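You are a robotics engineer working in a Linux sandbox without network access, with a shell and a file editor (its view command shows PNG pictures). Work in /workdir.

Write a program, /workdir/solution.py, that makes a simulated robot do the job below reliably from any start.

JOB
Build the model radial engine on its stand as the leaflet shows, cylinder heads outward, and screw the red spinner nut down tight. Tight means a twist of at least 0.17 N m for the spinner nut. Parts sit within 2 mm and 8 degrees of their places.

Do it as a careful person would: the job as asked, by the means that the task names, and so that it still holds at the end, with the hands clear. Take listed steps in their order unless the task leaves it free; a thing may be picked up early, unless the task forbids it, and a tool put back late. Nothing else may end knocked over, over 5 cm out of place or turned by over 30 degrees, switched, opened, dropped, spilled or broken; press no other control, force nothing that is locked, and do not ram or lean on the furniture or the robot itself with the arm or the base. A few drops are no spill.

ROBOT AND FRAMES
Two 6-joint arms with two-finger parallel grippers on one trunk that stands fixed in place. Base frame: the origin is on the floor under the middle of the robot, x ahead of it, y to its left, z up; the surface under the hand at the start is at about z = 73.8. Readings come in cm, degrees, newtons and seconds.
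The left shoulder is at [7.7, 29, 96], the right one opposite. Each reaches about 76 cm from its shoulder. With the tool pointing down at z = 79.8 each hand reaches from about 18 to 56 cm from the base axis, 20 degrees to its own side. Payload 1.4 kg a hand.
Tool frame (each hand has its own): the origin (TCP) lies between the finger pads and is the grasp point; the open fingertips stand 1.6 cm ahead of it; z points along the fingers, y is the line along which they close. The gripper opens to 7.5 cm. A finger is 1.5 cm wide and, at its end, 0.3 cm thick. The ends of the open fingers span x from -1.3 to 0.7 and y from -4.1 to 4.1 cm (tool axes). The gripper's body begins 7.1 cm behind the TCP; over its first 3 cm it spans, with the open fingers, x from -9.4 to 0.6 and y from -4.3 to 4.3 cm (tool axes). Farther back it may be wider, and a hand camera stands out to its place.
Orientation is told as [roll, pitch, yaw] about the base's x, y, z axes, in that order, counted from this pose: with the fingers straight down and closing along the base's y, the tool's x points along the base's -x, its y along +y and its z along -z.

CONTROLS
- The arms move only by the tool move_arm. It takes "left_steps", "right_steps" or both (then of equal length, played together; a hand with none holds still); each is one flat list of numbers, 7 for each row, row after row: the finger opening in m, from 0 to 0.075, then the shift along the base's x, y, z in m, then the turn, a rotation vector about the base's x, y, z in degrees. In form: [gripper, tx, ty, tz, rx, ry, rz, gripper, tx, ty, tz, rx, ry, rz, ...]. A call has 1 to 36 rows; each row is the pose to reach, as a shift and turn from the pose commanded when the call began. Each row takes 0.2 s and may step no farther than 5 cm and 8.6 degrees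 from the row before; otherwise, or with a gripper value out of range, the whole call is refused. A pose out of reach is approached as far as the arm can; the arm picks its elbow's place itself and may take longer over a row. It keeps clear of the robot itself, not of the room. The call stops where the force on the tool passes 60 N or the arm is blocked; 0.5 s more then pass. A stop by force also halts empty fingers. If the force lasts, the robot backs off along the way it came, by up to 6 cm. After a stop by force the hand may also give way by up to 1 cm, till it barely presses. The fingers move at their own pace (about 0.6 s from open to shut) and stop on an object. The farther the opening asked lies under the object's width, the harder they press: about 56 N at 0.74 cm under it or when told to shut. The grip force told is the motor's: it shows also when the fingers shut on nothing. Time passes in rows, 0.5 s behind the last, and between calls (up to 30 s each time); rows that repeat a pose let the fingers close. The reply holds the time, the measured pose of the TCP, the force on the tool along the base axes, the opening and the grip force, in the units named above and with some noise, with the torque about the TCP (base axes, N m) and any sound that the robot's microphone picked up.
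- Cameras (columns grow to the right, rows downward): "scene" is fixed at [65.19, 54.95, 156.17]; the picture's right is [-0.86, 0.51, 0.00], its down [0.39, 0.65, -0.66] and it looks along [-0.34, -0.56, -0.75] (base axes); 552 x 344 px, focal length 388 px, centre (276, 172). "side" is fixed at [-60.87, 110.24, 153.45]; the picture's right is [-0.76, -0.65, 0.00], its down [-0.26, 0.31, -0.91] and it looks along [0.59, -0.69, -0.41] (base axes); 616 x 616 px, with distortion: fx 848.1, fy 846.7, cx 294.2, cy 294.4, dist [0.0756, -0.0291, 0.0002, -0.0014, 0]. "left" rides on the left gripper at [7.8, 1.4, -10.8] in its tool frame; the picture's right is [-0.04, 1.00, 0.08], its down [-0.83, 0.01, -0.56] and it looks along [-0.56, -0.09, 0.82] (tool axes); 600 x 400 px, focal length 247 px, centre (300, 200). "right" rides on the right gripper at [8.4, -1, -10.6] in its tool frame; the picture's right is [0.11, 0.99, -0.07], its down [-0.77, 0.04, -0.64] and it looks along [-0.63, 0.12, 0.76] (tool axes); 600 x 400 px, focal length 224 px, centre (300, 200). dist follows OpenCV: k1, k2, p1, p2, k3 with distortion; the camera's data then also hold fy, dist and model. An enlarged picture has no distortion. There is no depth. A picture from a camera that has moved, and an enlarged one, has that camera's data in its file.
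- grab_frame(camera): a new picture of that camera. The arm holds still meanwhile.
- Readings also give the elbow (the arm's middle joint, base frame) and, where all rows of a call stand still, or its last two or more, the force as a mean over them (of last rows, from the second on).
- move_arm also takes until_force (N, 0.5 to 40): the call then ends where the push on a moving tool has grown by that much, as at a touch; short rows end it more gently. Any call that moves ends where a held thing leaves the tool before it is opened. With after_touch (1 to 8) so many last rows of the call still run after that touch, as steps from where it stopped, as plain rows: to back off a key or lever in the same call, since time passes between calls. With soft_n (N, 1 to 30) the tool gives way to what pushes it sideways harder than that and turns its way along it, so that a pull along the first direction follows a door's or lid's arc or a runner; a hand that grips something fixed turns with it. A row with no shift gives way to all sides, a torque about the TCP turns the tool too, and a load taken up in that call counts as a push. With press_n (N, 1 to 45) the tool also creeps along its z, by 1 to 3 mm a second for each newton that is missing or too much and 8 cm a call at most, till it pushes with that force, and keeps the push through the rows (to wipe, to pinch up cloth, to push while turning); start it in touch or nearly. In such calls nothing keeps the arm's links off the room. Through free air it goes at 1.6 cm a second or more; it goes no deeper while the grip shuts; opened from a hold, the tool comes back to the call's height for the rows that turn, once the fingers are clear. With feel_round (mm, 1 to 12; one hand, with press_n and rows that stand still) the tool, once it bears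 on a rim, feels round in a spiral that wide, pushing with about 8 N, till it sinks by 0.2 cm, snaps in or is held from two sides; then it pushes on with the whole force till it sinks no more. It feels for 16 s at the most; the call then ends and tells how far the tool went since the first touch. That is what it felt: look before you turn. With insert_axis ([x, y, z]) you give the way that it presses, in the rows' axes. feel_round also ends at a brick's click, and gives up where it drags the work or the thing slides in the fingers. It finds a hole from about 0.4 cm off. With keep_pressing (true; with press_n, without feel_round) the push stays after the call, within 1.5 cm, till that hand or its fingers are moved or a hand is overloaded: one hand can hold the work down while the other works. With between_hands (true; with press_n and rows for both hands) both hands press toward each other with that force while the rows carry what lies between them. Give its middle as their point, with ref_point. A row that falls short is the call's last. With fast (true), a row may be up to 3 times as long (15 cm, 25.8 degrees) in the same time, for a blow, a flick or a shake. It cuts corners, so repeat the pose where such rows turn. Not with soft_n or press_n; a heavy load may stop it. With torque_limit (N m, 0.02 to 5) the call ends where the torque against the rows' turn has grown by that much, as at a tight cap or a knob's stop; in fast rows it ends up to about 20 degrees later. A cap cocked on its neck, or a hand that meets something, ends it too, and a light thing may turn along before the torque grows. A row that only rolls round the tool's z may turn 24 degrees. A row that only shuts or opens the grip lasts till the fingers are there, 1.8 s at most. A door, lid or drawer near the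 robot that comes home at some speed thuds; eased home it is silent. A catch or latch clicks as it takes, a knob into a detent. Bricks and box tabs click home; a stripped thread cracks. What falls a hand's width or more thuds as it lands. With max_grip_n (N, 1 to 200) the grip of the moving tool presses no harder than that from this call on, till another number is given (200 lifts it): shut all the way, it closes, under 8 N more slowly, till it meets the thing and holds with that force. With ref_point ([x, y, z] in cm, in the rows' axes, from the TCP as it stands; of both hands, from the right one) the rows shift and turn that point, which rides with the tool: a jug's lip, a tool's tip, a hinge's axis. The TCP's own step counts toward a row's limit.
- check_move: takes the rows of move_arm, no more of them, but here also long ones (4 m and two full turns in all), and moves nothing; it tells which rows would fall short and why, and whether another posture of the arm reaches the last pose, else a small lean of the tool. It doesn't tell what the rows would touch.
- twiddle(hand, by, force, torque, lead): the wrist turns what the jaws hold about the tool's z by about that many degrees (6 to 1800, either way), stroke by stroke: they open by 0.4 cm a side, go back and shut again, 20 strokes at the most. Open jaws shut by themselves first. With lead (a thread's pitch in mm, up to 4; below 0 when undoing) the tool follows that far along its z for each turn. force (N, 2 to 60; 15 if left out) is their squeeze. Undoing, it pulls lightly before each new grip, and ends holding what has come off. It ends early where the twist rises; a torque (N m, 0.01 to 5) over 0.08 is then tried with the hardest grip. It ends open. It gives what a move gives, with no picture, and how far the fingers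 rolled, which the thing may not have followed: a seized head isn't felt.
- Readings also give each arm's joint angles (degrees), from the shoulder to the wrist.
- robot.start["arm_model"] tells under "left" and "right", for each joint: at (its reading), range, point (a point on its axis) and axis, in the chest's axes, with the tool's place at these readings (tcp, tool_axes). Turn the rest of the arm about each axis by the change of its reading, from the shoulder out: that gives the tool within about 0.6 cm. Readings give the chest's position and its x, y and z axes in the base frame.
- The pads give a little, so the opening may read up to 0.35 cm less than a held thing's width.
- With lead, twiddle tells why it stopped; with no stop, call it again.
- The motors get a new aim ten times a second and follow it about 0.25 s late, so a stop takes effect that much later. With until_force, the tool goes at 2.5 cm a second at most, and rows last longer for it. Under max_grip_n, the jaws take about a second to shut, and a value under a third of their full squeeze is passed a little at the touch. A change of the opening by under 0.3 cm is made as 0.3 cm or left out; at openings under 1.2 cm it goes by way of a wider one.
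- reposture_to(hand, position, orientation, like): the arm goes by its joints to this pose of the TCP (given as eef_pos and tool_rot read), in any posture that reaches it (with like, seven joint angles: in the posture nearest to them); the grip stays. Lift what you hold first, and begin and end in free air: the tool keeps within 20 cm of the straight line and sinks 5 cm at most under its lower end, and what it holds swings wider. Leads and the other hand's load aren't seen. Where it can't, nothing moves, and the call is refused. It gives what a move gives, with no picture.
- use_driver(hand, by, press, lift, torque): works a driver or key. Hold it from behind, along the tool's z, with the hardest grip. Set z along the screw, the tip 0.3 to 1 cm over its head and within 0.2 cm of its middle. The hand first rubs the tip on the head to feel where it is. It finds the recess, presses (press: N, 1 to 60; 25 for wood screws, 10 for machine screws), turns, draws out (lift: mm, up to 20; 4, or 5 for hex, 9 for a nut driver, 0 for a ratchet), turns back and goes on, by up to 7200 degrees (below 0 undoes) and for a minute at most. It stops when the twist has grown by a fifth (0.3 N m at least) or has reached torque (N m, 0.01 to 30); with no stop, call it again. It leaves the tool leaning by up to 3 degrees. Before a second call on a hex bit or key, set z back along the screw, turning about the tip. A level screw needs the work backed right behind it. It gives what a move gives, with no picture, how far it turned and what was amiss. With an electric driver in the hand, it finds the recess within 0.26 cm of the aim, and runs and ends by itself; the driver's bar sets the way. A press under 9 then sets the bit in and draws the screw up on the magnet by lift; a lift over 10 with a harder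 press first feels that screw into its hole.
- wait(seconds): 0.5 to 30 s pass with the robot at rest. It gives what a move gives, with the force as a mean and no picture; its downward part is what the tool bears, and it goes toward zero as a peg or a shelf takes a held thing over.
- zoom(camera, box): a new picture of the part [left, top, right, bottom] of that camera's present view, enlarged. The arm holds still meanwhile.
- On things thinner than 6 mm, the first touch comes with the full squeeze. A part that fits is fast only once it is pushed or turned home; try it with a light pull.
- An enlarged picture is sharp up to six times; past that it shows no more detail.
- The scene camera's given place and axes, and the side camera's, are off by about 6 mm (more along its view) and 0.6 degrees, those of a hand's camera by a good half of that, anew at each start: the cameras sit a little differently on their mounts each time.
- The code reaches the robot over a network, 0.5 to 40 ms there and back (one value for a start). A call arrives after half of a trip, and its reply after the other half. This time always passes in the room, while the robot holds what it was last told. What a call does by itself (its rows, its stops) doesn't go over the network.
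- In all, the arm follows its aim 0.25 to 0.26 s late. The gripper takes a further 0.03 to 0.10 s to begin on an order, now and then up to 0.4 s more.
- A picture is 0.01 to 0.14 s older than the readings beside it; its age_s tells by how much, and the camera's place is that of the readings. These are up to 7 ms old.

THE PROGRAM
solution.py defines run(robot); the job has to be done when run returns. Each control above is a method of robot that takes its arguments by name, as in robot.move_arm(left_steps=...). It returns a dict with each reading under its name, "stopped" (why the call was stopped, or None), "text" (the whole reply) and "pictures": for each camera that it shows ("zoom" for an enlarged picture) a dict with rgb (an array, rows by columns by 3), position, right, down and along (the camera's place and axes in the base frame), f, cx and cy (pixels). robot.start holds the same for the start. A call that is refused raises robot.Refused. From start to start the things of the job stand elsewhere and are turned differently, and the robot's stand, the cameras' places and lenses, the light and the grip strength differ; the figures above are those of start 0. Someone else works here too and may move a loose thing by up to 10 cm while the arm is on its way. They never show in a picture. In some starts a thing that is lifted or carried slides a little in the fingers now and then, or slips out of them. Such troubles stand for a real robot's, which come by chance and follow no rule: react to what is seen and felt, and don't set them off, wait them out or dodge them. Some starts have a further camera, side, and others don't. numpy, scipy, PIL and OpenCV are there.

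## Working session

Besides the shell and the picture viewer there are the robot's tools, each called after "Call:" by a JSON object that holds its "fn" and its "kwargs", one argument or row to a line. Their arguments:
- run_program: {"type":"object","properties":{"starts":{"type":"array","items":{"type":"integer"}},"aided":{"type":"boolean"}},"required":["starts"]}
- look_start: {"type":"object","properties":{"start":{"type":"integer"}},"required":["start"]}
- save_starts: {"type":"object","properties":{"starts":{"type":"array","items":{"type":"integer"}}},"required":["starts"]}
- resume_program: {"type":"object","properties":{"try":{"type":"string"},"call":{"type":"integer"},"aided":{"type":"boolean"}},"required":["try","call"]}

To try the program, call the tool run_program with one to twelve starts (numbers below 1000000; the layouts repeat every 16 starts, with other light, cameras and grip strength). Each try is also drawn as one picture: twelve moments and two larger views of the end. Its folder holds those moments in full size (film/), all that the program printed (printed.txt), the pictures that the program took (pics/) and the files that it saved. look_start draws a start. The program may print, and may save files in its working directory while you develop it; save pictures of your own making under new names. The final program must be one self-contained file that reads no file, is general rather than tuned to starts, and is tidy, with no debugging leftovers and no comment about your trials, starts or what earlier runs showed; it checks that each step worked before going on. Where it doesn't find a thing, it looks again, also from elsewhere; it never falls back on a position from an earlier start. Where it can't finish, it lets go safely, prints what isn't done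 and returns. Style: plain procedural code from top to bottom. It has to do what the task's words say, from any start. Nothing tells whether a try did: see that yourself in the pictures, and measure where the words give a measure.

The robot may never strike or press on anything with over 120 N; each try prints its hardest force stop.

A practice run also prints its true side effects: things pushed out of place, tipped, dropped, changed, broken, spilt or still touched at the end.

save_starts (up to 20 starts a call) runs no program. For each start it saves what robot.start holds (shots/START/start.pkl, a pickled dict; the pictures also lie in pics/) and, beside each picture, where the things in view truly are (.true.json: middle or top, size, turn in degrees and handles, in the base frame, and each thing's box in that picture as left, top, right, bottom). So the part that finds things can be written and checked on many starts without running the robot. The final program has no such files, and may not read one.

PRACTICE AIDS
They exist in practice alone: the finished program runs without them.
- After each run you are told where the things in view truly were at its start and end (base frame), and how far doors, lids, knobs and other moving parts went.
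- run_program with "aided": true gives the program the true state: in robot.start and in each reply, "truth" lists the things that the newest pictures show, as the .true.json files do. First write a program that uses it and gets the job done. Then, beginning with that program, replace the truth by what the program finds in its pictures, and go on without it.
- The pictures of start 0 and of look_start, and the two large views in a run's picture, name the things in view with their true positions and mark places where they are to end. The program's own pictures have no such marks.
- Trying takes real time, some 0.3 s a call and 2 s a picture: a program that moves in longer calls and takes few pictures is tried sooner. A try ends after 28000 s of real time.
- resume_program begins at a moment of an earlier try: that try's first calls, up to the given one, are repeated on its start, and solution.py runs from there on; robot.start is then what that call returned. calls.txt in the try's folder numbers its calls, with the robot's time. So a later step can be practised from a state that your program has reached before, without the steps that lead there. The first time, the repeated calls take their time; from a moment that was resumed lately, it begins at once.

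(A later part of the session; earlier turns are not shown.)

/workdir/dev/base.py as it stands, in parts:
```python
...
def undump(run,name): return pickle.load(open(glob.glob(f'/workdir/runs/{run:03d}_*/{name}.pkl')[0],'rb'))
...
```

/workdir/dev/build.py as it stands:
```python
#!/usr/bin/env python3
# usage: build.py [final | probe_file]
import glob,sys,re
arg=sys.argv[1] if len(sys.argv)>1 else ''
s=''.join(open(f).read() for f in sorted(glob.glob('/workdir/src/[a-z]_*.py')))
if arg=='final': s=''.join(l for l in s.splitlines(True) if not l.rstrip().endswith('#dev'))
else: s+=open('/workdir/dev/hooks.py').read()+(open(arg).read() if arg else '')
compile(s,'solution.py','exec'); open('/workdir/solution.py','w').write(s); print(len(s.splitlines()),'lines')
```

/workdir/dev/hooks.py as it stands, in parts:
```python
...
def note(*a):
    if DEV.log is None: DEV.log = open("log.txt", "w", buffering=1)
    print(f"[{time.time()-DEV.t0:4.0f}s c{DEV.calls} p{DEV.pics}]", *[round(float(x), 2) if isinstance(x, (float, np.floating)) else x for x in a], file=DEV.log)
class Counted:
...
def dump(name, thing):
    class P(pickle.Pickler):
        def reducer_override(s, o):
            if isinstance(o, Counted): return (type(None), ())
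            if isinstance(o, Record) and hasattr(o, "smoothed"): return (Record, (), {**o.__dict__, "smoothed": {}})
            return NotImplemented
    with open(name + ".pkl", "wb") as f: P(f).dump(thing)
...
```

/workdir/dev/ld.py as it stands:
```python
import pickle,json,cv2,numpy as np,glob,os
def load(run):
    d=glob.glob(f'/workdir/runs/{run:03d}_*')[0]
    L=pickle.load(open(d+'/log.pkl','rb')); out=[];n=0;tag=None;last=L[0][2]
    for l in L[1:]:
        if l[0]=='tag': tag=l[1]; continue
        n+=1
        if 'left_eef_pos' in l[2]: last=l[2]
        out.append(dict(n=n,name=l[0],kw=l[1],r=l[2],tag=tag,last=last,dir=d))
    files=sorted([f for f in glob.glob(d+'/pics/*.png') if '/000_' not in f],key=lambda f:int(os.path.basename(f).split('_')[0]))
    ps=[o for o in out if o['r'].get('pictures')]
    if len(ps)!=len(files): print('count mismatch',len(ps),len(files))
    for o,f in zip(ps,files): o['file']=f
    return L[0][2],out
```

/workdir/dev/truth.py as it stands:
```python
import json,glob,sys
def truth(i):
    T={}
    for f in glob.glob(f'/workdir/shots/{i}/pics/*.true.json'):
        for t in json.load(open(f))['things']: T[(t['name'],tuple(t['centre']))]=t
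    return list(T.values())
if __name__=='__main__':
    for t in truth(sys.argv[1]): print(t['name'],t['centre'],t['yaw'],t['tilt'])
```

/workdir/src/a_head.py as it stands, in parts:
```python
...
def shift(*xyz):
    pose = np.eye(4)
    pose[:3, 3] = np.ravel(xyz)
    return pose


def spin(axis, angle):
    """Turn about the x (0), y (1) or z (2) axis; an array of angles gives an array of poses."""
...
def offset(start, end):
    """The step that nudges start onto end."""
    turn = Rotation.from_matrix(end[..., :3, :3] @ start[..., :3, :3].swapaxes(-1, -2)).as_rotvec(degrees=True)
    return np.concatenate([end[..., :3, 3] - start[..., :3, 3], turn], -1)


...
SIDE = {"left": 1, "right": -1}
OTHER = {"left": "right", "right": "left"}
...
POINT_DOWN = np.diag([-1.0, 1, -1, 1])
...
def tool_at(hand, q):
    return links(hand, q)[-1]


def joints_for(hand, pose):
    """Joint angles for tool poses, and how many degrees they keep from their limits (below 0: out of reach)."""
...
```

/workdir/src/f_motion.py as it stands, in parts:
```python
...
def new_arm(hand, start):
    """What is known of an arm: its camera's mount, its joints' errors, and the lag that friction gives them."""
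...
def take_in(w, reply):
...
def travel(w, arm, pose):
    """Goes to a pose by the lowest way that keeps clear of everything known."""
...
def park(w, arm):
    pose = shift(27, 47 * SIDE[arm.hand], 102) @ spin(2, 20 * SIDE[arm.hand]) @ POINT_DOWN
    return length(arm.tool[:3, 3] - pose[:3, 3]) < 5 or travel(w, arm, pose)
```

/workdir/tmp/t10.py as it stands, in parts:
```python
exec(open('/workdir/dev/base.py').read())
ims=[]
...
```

View /workdir/tmp/m.png

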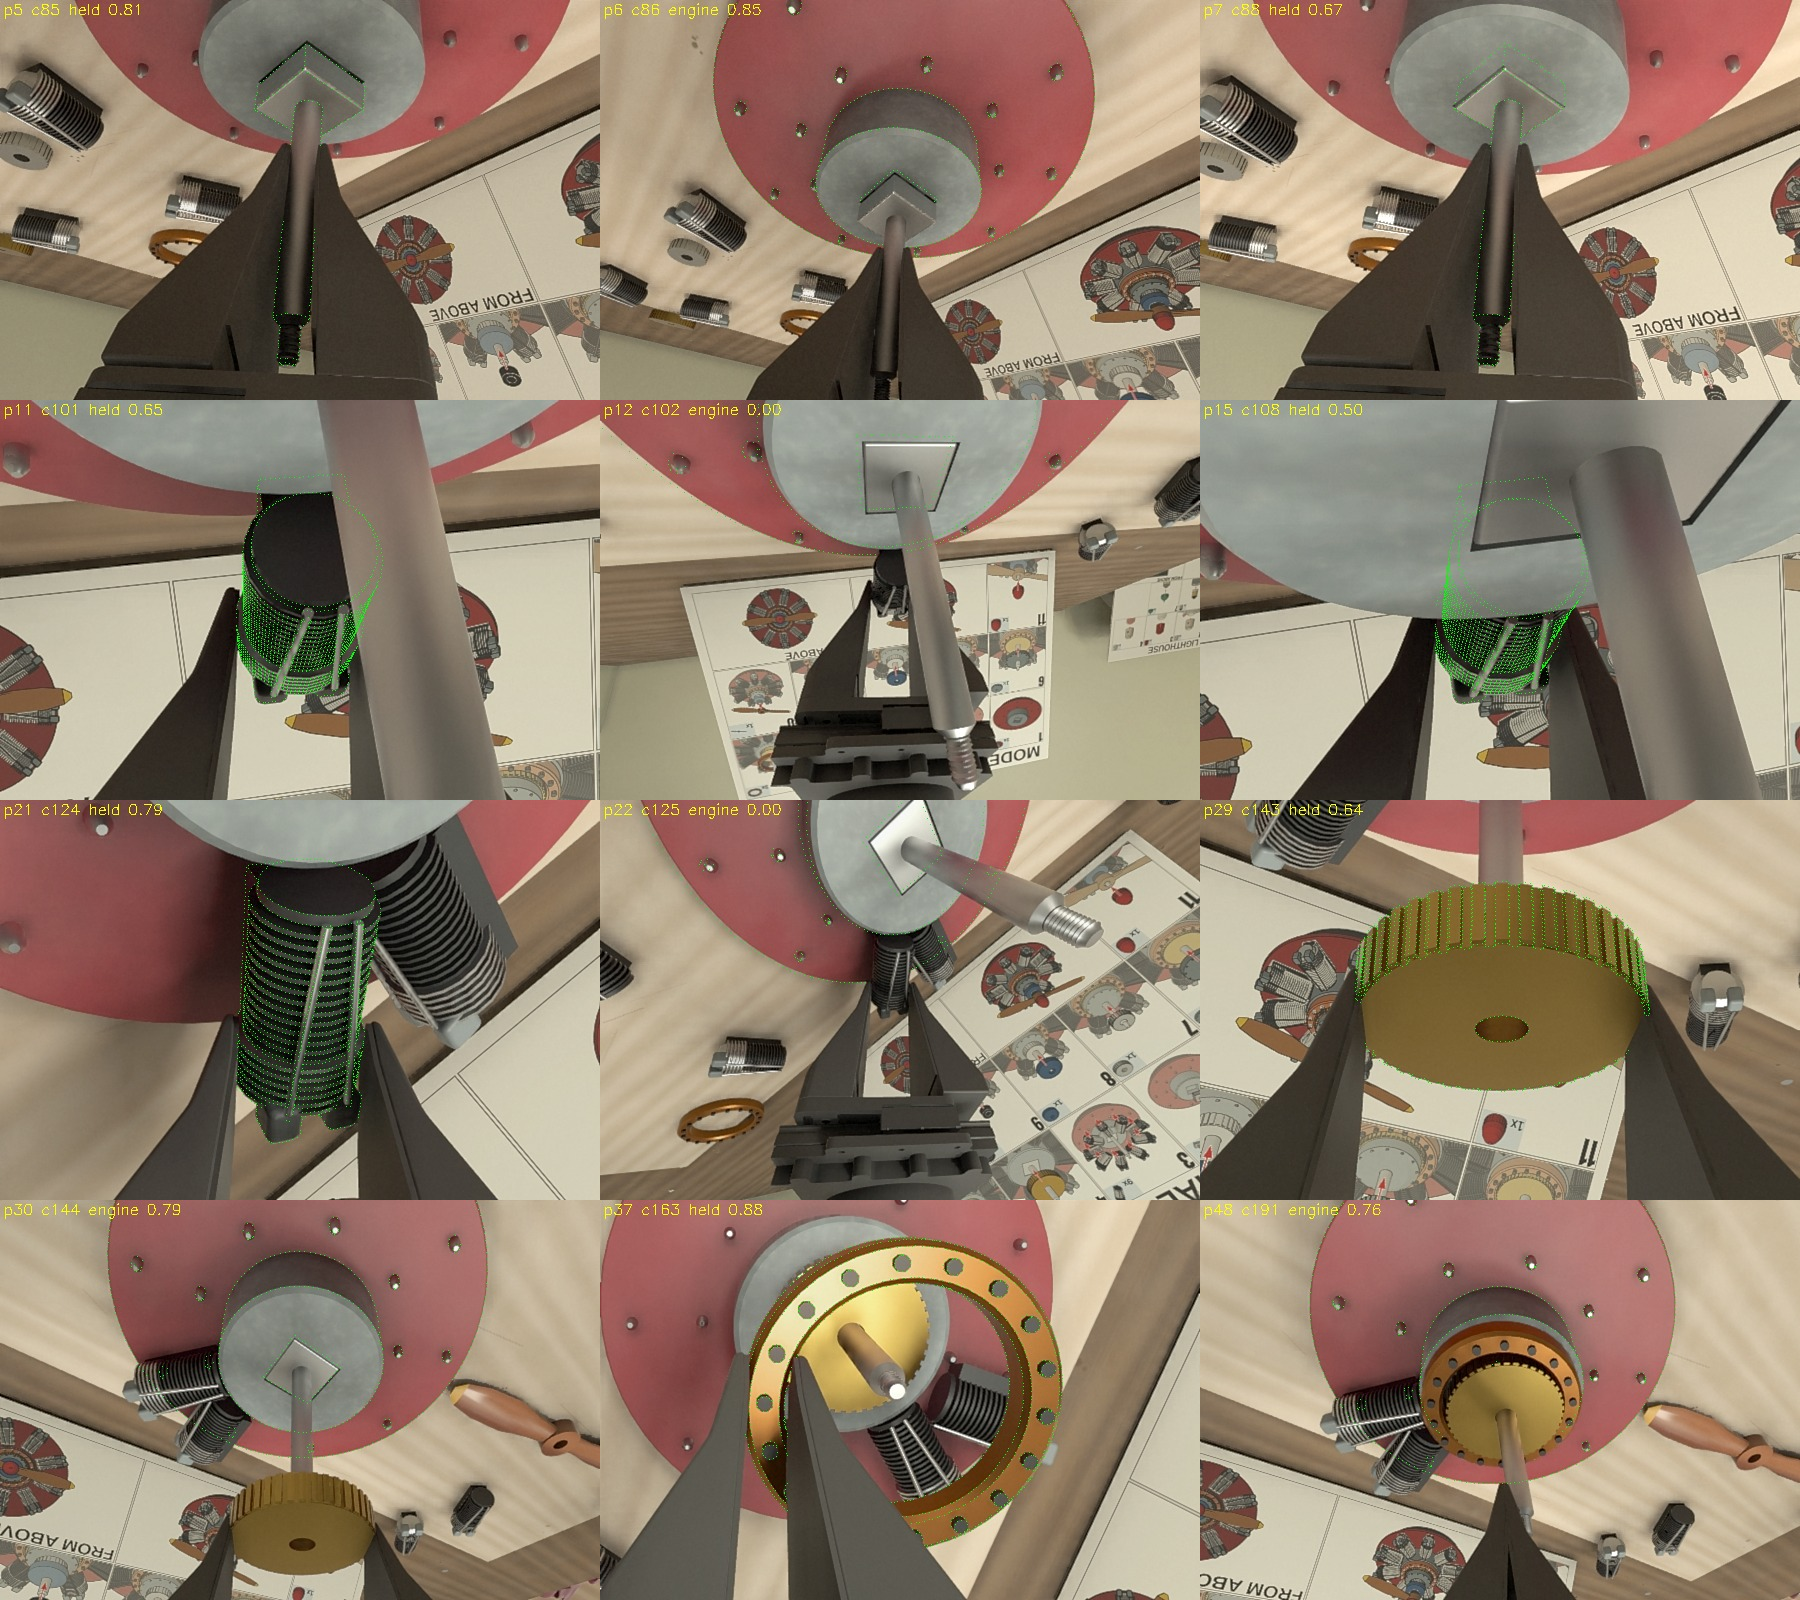

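```bash
cd /workdir && cat > tmp/p7.py <<'E'

def run(robot):
    robot=Counted(robot)
    w=Record(robot=robot,arms={h:new_arm(h,robot.start) for h in SIDE},built=[],loose=[],furniture=[]); take_in(w,robot.start)
    rng=np.random.default_rng(1); out=[]
    for hand in SIDE:
        arm=w.arms[hand]; s=SIDE[hand]; park(w,w.arms[OTHER[hand]]); travel(w,arm,shift(38,20*s,88)@POINT_DOWN)
        n=0
        while n<220:
            y=rng.uniform(-28,55)*s; z=rng.choice([75,75,77,80,85,92]); R=spin(0,rng.normal()*12)@spin(2,rng.uniform(-180,180))@spin(1,-rng.uniform(-30,45))@POINT_DOWN
            A=shift(38,y,z)@R; xs=np.arange(38,12,-.5); room=joints_for(hand,np.array([shift(x,y,z)@R for x in xs]))[1]
            k=(np.cumsum(room<3)==0).sum()
            if k<24: continue
            qs=np.linspace(arm.q,joints_for(hand,A)[0],6)[1:]; B=shift(xs[k-1],y,z)@R
            st=np.array([offset(arm.aim,T) for T in [*tool_at(hand,qs),B]]); n+=1
            try: r=robot.check_move(**{hand+'_steps':np.c_[np.full(6,.05),st[:,:3]/100,st[:,3:]].ravel().tolist()})
            except robot.Refused as e: note(e); continue
            out.append((hand,A,B,r['text']))
    dump('sc',out)
E
python3 dev/build.py tmp/p7.py
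```

```text
1446 lines
```

Call:
{"fn": "run_program", "kwargs": {
  "starts": [0],
  "aided": true
}}

```text
start 0: the program ran to its end; ended at 15 s after 446 calls; force stops 0; side effects: none; picture: runs/018_start0/film.png
truly, at the start (base frame, cm): engine stand middle [47.3, -0.6, 77.5], turned -83.0 degrees; model crankshaft middle [45.9, 31.8, 79.3], turned -119.0 degrees; finned cylinder middle [41.4, -35.3, 76.1], turned 159.0 degrees; finned cylinder middle [54.9, -18.3, 76.1], turned -152.0 degrees; finned cylinder middle [43.2, -16.3, 76.1], turned 165.0 degrees; finned cylinder middle [31.5, 25.2, 76.1], turned -41.0 degrees; finned cylinder middle [30.2, -1.3, 76.1], turned -71.0 degrees; finned cylinder middle [49.7, 23.4, 76.1], turned 39.0 degrees; finned cylinder middle [38.6, 34.5, 76.1], turned -8.0 degrees; finned cylinder middle [50.1, -33.8, 76.1], turned 26.0 degrees; finned cylinder middle [56.1, 22.3, 76.1], turned -132.0 degrees; ignition ring middle [61.1, -29.2, 75.2], turned 143.0 degrees; large brass gear middle [49.3, -44.3, 74.9], turned 165.0 degrees; gear cover middle [25.4, 11.7, 75.2], turned 156.0 degrees; small steel gear middle [44.2, -24.0, 75.2], turned 95.0 degrees; nose case middle [34.9, -35.7, 75.4], turned 102.0 degrees
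truly, at the end (base frame, cm): engine stand middle [47.3, -0.6, 77.5], turned -83.0 degrees; model crankshaft middle [45.9, 31.8, 79.3], turned -119.0 degrees; finned cylinder middle [41.4, -35.3, 76.1], turned 159.0 degrees; finned cylinder middle [54.9, -18.3, 76.1], turned -152.0 degrees; finned cylinder middle [43.2, -16.3, 76.1], turned 165.0 degrees; finned cylinder middle [31.5, 25.2, 76.1], turned -41.0 degrees; finned cylinder middle [30.2, -1.3, 76.1], turned -71.0 degrees; finned cylinder middle [49.7, 23.4, 76.1], turned 39.0 degrees; finned cylinder middle [38.6, 34.5, 76.1], turned -8.0 degrees; finned cylinder middle [50.1, -33.8, 76.1], turned 26.0 degrees; finned cylinder middle [56.1, 22.3, 76.1], turned -132.0 degrees; ignition ring middle [61.1, -29.2, 75.2], turned 143.0 degrees; large brass gear middle [49.3, -44.3, 74.9], turned 165.0 degrees; gear cover middle [25.4, 11.7, 75.2], turned 156.0 degrees; small steel gear middle [44.2, -24.0, 75.2], turned 95.0 degrees; nose case middle [34.9, -35.7, 75.4], turned 102.0 degrees
```

```bash
cd /workdir && python3 - <<'E'
exec(open('/workdir/dev/base.py').read())
import re,collections
D=undump(18,'sc'); print(len(D))
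c=collections.Counter(re.sub(r'-?\d+\.\d+','#',d[3]) for d in D)
for k,v in c.most_common(6): print(v,k[:500].replace('\n',' | '))
E
```

```text
440
160 right hand would fall short: row 6 (row 6: the arm would meet the robot's body; short by # cm and # degrees; no clear posture reaches the last pose from here)
156 left hand would fall short: row 6 (row 6: the arm would meet the robot's body; short by # cm and # degrees; no clear posture reaches the last pose from here)
71 every row is in reach
26 left hand would fall short: row 6 (row 6: the arm would meet the robot's body; short by # cm and # degrees; no clear posture reaches the last pose from here; it does with the tool turned by [#, #, #] degrees about the base axes)
26 right hand would fall short: row 6 (row 6: the arm would meet the robot's body; short by # cm and # degrees; no clear posture reaches the last pose from here; it does with the tool turned by [#, #, #] degrees about the base axes)
1 right hand would fall short: row 6 (row 6: the arm would meet the robot's body; short by # cm and # degrees; another posture of the arm reaches the last pose)
```

```bash
cd /workdir && wc -l src/*.py && cat src/a_head.py src/b_shape.py
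```

```text
  119 src/a_head.py
  120 src/b_shape.py
  132 src/c_models.py
  187 src/d_vision.py
  160 src/f_motion.py
  133 src/g_looking.py
  216 src/h_finding.py
   86 src/i_survey.py
  159 src/j_planning.py
   74 src/k_handling.py
 1386 total
"""Builds the model radial engine on its stand. Lengths are in cm, angles in degrees, poses are 4 x 4 matrices."""
from itertools import product
from types import SimpleNamespace as Record

import cv2
import numpy as np
from scipy import ndimage
from scipy.optimize import least_squares
from scipy.spatial import ConvexHull
from scipy.spatial.distance import cdist
from scipy.spatial.transform import Rotation


# ---------------------------------------------------------------- geometry

def unit(v):
    v = np.asarray(v, float)
    return v / np.maximum(np.linalg.norm(v, axis=-1, keepdims=True), 1e-12)


def shift(*xyz):
    pose = np.eye(4)
    pose[:3, 3] = np.ravel(xyz)
    return pose


def spin(axis, angle):
    """Turn about the x (0), y (1) or z (2) axis; an array of angles gives an array of poses."""
    angle = np.radians(angle)
    i, j = (axis + 1) % 3, (axis + 2) % 3
    pose = np.tile(np.eye(4), np.shape(angle) + (1, 1))
    pose[..., i, i] = pose[..., j, j] = np.cos(angle)
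    pose[..., j, i] = np.sin(angle)
    pose[..., i, j] = -np.sin(angle)
    return pose


def inverse(pose):
    return np.linalg.inv(pose)


def carry(pose, points):
    return np.asarray(points) @ pose[:3, :3].T + pose[:3, 3]


def nudged(pose, step):
    """The pose shifted by step[:3] and turned about its own origin by the rotation vector step[3:]."""
    out = pose.copy()
    out[:3, :3] = cv2.Rodrigues(np.radians(np.asarray(step[3:], float)))[0] @ pose[:3, :3]
    out[:3, 3] += step[:3]
    return out


def offset(start, end):
    """The step that nudges start onto end."""
    turn = Rotation.from_matrix(end[..., :3, :3] @ start[..., :3, :3].swapaxes(-1, -2)).as_rotvec(degrees=True)
    return np.concatenate([end[..., :3, 3] - start[..., :3, 3], turn], -1)


def length(v):
    return np.linalg.norm(v, axis=-1)


def angle_between(a, b):
    return np.degrees(np.arccos(np.clip(np.sum(unit(a) * unit(b), axis=-1), -1, 1)))


def lean(pose):
    return angle_between(pose[..., :3, 2], (0, 0, 1))


def heading(pose):
    return np.degrees(np.arctan2(pose[1, 0], pose[0, 0]))


# ---------------------------------------------------------------- the arms' kinematics

SIDE = {"left": 1, "right": -1}
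OTHER = {"left": "right", "right": "left"}
SHOULDER = {"left": np.array([6, 30, 96.0]), "right": np.array([6, -30, 96.0])}
SHOULDER_OUT, UPPER_ARM, FOREARM, FOREARM_BEND, WRIST = 2.0, 26.4, 25.224, 13.76, 7.4
WRIST_TO_TCP = np.array([4.4, 0, 16.63])
JOINT_LOW = np.array([-148, -88, 14, -88, 2, -118.0])
JOINT_HIGH = np.array([173, 118, 175, 88, 178, 118.0])
POINT_DOWN = np.diag([-1.0, 1, -1, 1])


def links(hand, q):
    """Poses of shoulder, elbow, wrist, wrist's end and tool at the joint angles q."""
    q, side = np.asarray(q, float), SIDE[hand]
    shoulder = shift(SHOULDER[hand]) @ spin(2, -side * q[..., 0]) @ shift(SHOULDER_OUT, 0, 0) @ spin(1, q[..., 1])
    elbow = shoulder @ shift(0, 0, UPPER_ARM) @ spin(1, q[..., 2] - FOREARM_BEND)
    wrist = elbow @ shift(0, 0, FOREARM) @ spin(1, q[..., 3] + FOREARM_BEND)
    end = wrist @ shift(0, 0, WRIST) @ spin(0, side * (90 - q[..., 4]))
    return shoulder, elbow, wrist, end, end @ spin(2, -side * q[..., 5]) @ shift(WRIST_TO_TCP)


def tool_at(hand, q):
    return links(hand, q)[-1]


def joints_for(hand, pose):
    """Joint angles for tool poses, and how many degrees they keep from their limits (below 0: out of reach)."""
    side, axes = SIDE[hand], pose[..., :3, :3]
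    end = pose[..., :3, 3] - axes @ WRIST_TO_TCP - SHOULDER[hand]
    swing = np.degrees(np.arctan2(end[..., 1], end[..., 0]))
    local = spin(2, -swing)[..., :3, :3] @ axes
    pitch = np.arctan2(local[..., 0, 2], local[..., 2, 2]) % (2 * np.pi)
    out = length(end[..., :2]) - SHOULDER_OUT - WRIST * np.sin(pitch)
    up = end[..., 2] - WRIST * np.cos(pitch)
    stretch = (out ** 2 + up ** 2 - UPPER_ARM ** 2 - FOREARM ** 2) / (2 * UPPER_ARM * FOREARM)
    bend = np.arccos(np.clip(stretch, -1, 1))
    rise = np.degrees(np.arctan2(out, up) - np.arctan2(FOREARM * np.sin(bend), UPPER_ARM + FOREARM * np.cos(bend)))
    elbow = np.degrees(bend) + FOREARM_BEND
    q = np.stack([-side * swing, rise, elbow, np.degrees(pitch) - rise - elbow,
                  90 + side * np.degrees(np.arcsin(np.clip(local[..., 1, 2], -1, 1))),
                  -side * np.degrees(np.arctan2(local[..., 1, 0], local[..., 1, 1]))], -1)
    room = np.minimum(q - JOINT_LOW, JOINT_HIGH - q).min(-1)
    return q, np.minimum(room, 60 * (1 - stretch))


# ---------------------------------------------------------------- shapes: edges to look for, solids that hide and block

def solid(points):
    """The convex hull of the points."""
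    points = np.reshape(points, (-1, 3))
    hull = ConvexHull(points)
    middle = (points.min(0) + points.max(0)) / 2
    planes = hull.equations[np.unique(hull.equations.round(3), axis=0, return_index=True)[1]]
    return Record(planes=planes, corners=points[hull.vertices], middle=middle, radius=length(points - middle).max())


def loft(rings, filled=True, drawn=True):
    """A surface through rings of points. Its edge samples hold place, direction, both face normals and length."""
    rings = np.asarray(rings, float)
    ahead = np.roll(rings, -1, 1)
    faces = unit(np.cross(ahead[1:] - rings[:-1], rings[1:] - ahead[:-1]))
    edges = np.vstack([np.dstack([rings[:-1], rings[1:], faces, np.roll(faces, 1, 1)]).reshape(-1, 12),
                       np.dstack([rings[1:-1], ahead[1:-1], faces[:-1], faces[1:]]).reshape(-1, 12)])
    span = edges[:, 3:6] - edges[:, :3]
    counts = np.ceil(length(span) / 0.0913).astype(int) * drawn
    index = np.repeat(np.arange(len(edges)), counts)
    along = (np.arange(len(index)) - (np.cumsum(counts) - counts)[index] + 0.5) / counts[index]
    samples = np.c_[edges[index, :3] + along[:, None] * span[index], unit(span[index]), edges[index, 6:],
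                    length(span[index]) / counts[index]]
    return Record(edges=samples, solids=[solid(rings)] if filled else [])


def lathe(profile, pose=np.eye(4), sides=48, **options):
    """A turned surface; the profile lists (radius, height), from below outward and up."""
    angle = np.arange(sides) * 2 * np.pi / sides
    return loft([carry(pose, np.c_[r * np.cos(angle), r * np.sin(angle), np.full(sides, z)]) for r, z in profile],
                **options)


def slab(sections, pose=np.eye(4), **options):
    """A body of rectangular sections (x0, x1, y0, y1, z), from below upward."""
    rings = [[(x0, y0, z), (x1, y0, z), (x1, y1, z), (x0, y1, z)] for x0, x1, y0, y1, z in sections]
    rings = [[np.mean(rings[0], 0)] * 4] + rings + [[np.mean(rings[-1], 0)] * 4]
    return loft(carry(pose, rings), **options)


def box(x0, x1, y0, y1, z0, z1, pose=np.eye(4), **options):
    return slab([(x0, x1, y0, y1, z0), (x0, x1, y0, y1, z1)], pose, **options)


def rod(start, end, radius, **options):
    span = np.subtract(end, start)
    pose = shift(start) @ spin(2, np.degrees(np.arctan2(span[1], span[0]))) @ spin(1, angle_between(span, (0, 0, 1)))
    return lathe([(0, 0), (radius, 0), (radius, length(span)), (0, length(span))], pose, 16, **options)


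def joined(*pieces):
    edges = np.vstack([piece.edges for piece in pieces])
    solids = [one for piece in pieces for one in piece.solids]
    corners = np.vstack([one.corners for one in solids])
    return Record(edges=edges, sharp=angle_between(edges[:, 6:9], edges[:, 9:12]) > 33, solids=solids,
                  middles=np.array([one.middle for one in solids]), radii=np.array([one.radius for one in solids]),
                  hull=solid(corners))


def scaled(shape, factor):
    solids = [Record(planes=one.planes * (1, 1, 1, factor), corners=one.corners * factor, middle=one.middle * factor,
                     radius=one.radius * factor) for one in shape.solids]
    return joined(Record(edges=shape.edges * np.r_[[factor] * 3, np.ones(9), factor], solids=solids))


def moved(shape, pose):
    edges = np.c_[carry(pose, shape.edges[:, :3]), (shape.edges[:, 3:12].reshape(-1, 3) @ pose[:3, :3].T).reshape(-1, 9),
                  shape.edges[:, 12]]
    return Record(edges=edges, solids=[solid(carry(pose, one.corners)) for one in shape.solids])


def skin(shape, spacing):
    """Points spread over the surface of a shape's solids."""
    points = [one.corners for one in shape.solids]
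    for one in shape.solids:
        for triangle in one.corners[ConvexHull(one.corners).simplices]:
            n = int(2 * np.ptp(triangle, axis=0).max() / spacing) + 1
            points.append(np.array([(i, j, n - i - j) for i in range(n + 1) for j in range(n + 1 - i)]) @ triangle / n)
    points = np.vstack(points)
    return points[np.unique((points / spacing).round(), axis=0, return_index=True)[1]]


def distances(points, bodies, reach):
    """How far each point is from the bodies, given as (shape, pose): reach at the most, below 0 inside."""
    nearest = np.full(len(points), float(reach))
    for shape, pose in bodies:
        apart = points - carry(pose, shape.hull.middle)
        index = np.flatnonzero(np.einsum("ij,ij->i", apart, apart) < (shape.hull.radius + reach) ** 2)
        if len(index):
            local = (points[index] - pose[:3, 3]) @ pose[:3, :3]
            close = cdist(shape.middles, local) < shape.radii[:, None] + reach
            for k in np.flatnonzero(close.any(1)):
                planes, which = shape.solids[k].planes, index[close[k]]
                nearest[which] = np.minimum(nearest[which], (planes[:, :3] @ local[close[k]].T + planes[:, 3:]).max(0))
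    return nearest


def hidden(points, eye, bodies):
    """Which points the bodies hide from the eye."""
    covered = np.zeros(len(points), bool)
    for shape, pose in bodies:
        back = inverse(pose)
        origin = carry(back, eye)
        rays = carry(back, points) - origin
        far = length(rays)
        middles = shape.middles - origin
        nearest = np.clip(middles @ rays.T / far, 0, far)
        passing = (middles ** 2).sum(1)[:, None] - nearest * (2 * middles @ rays.T / far - nearest)
        close = passing < shape.radii[:, None] ** 2
        for k in np.flatnonzero(close.any(1)):
            which = np.flatnonzero(close[k] & ~covered)
            planes = shape.solids[k].planes
            slope = rays[which] @ planes[:, :3].T + 1e-12
            crossing = -(planes[:, :3] @ origin + planes[:, 3] + 0.012) / slope
            entry = np.where(slope < 0, crossing, 0).max(1, initial=0)
            covered[which] = entry < np.where(slope > 0, crossing, 1).min(1, initial=1)
    return covered
```

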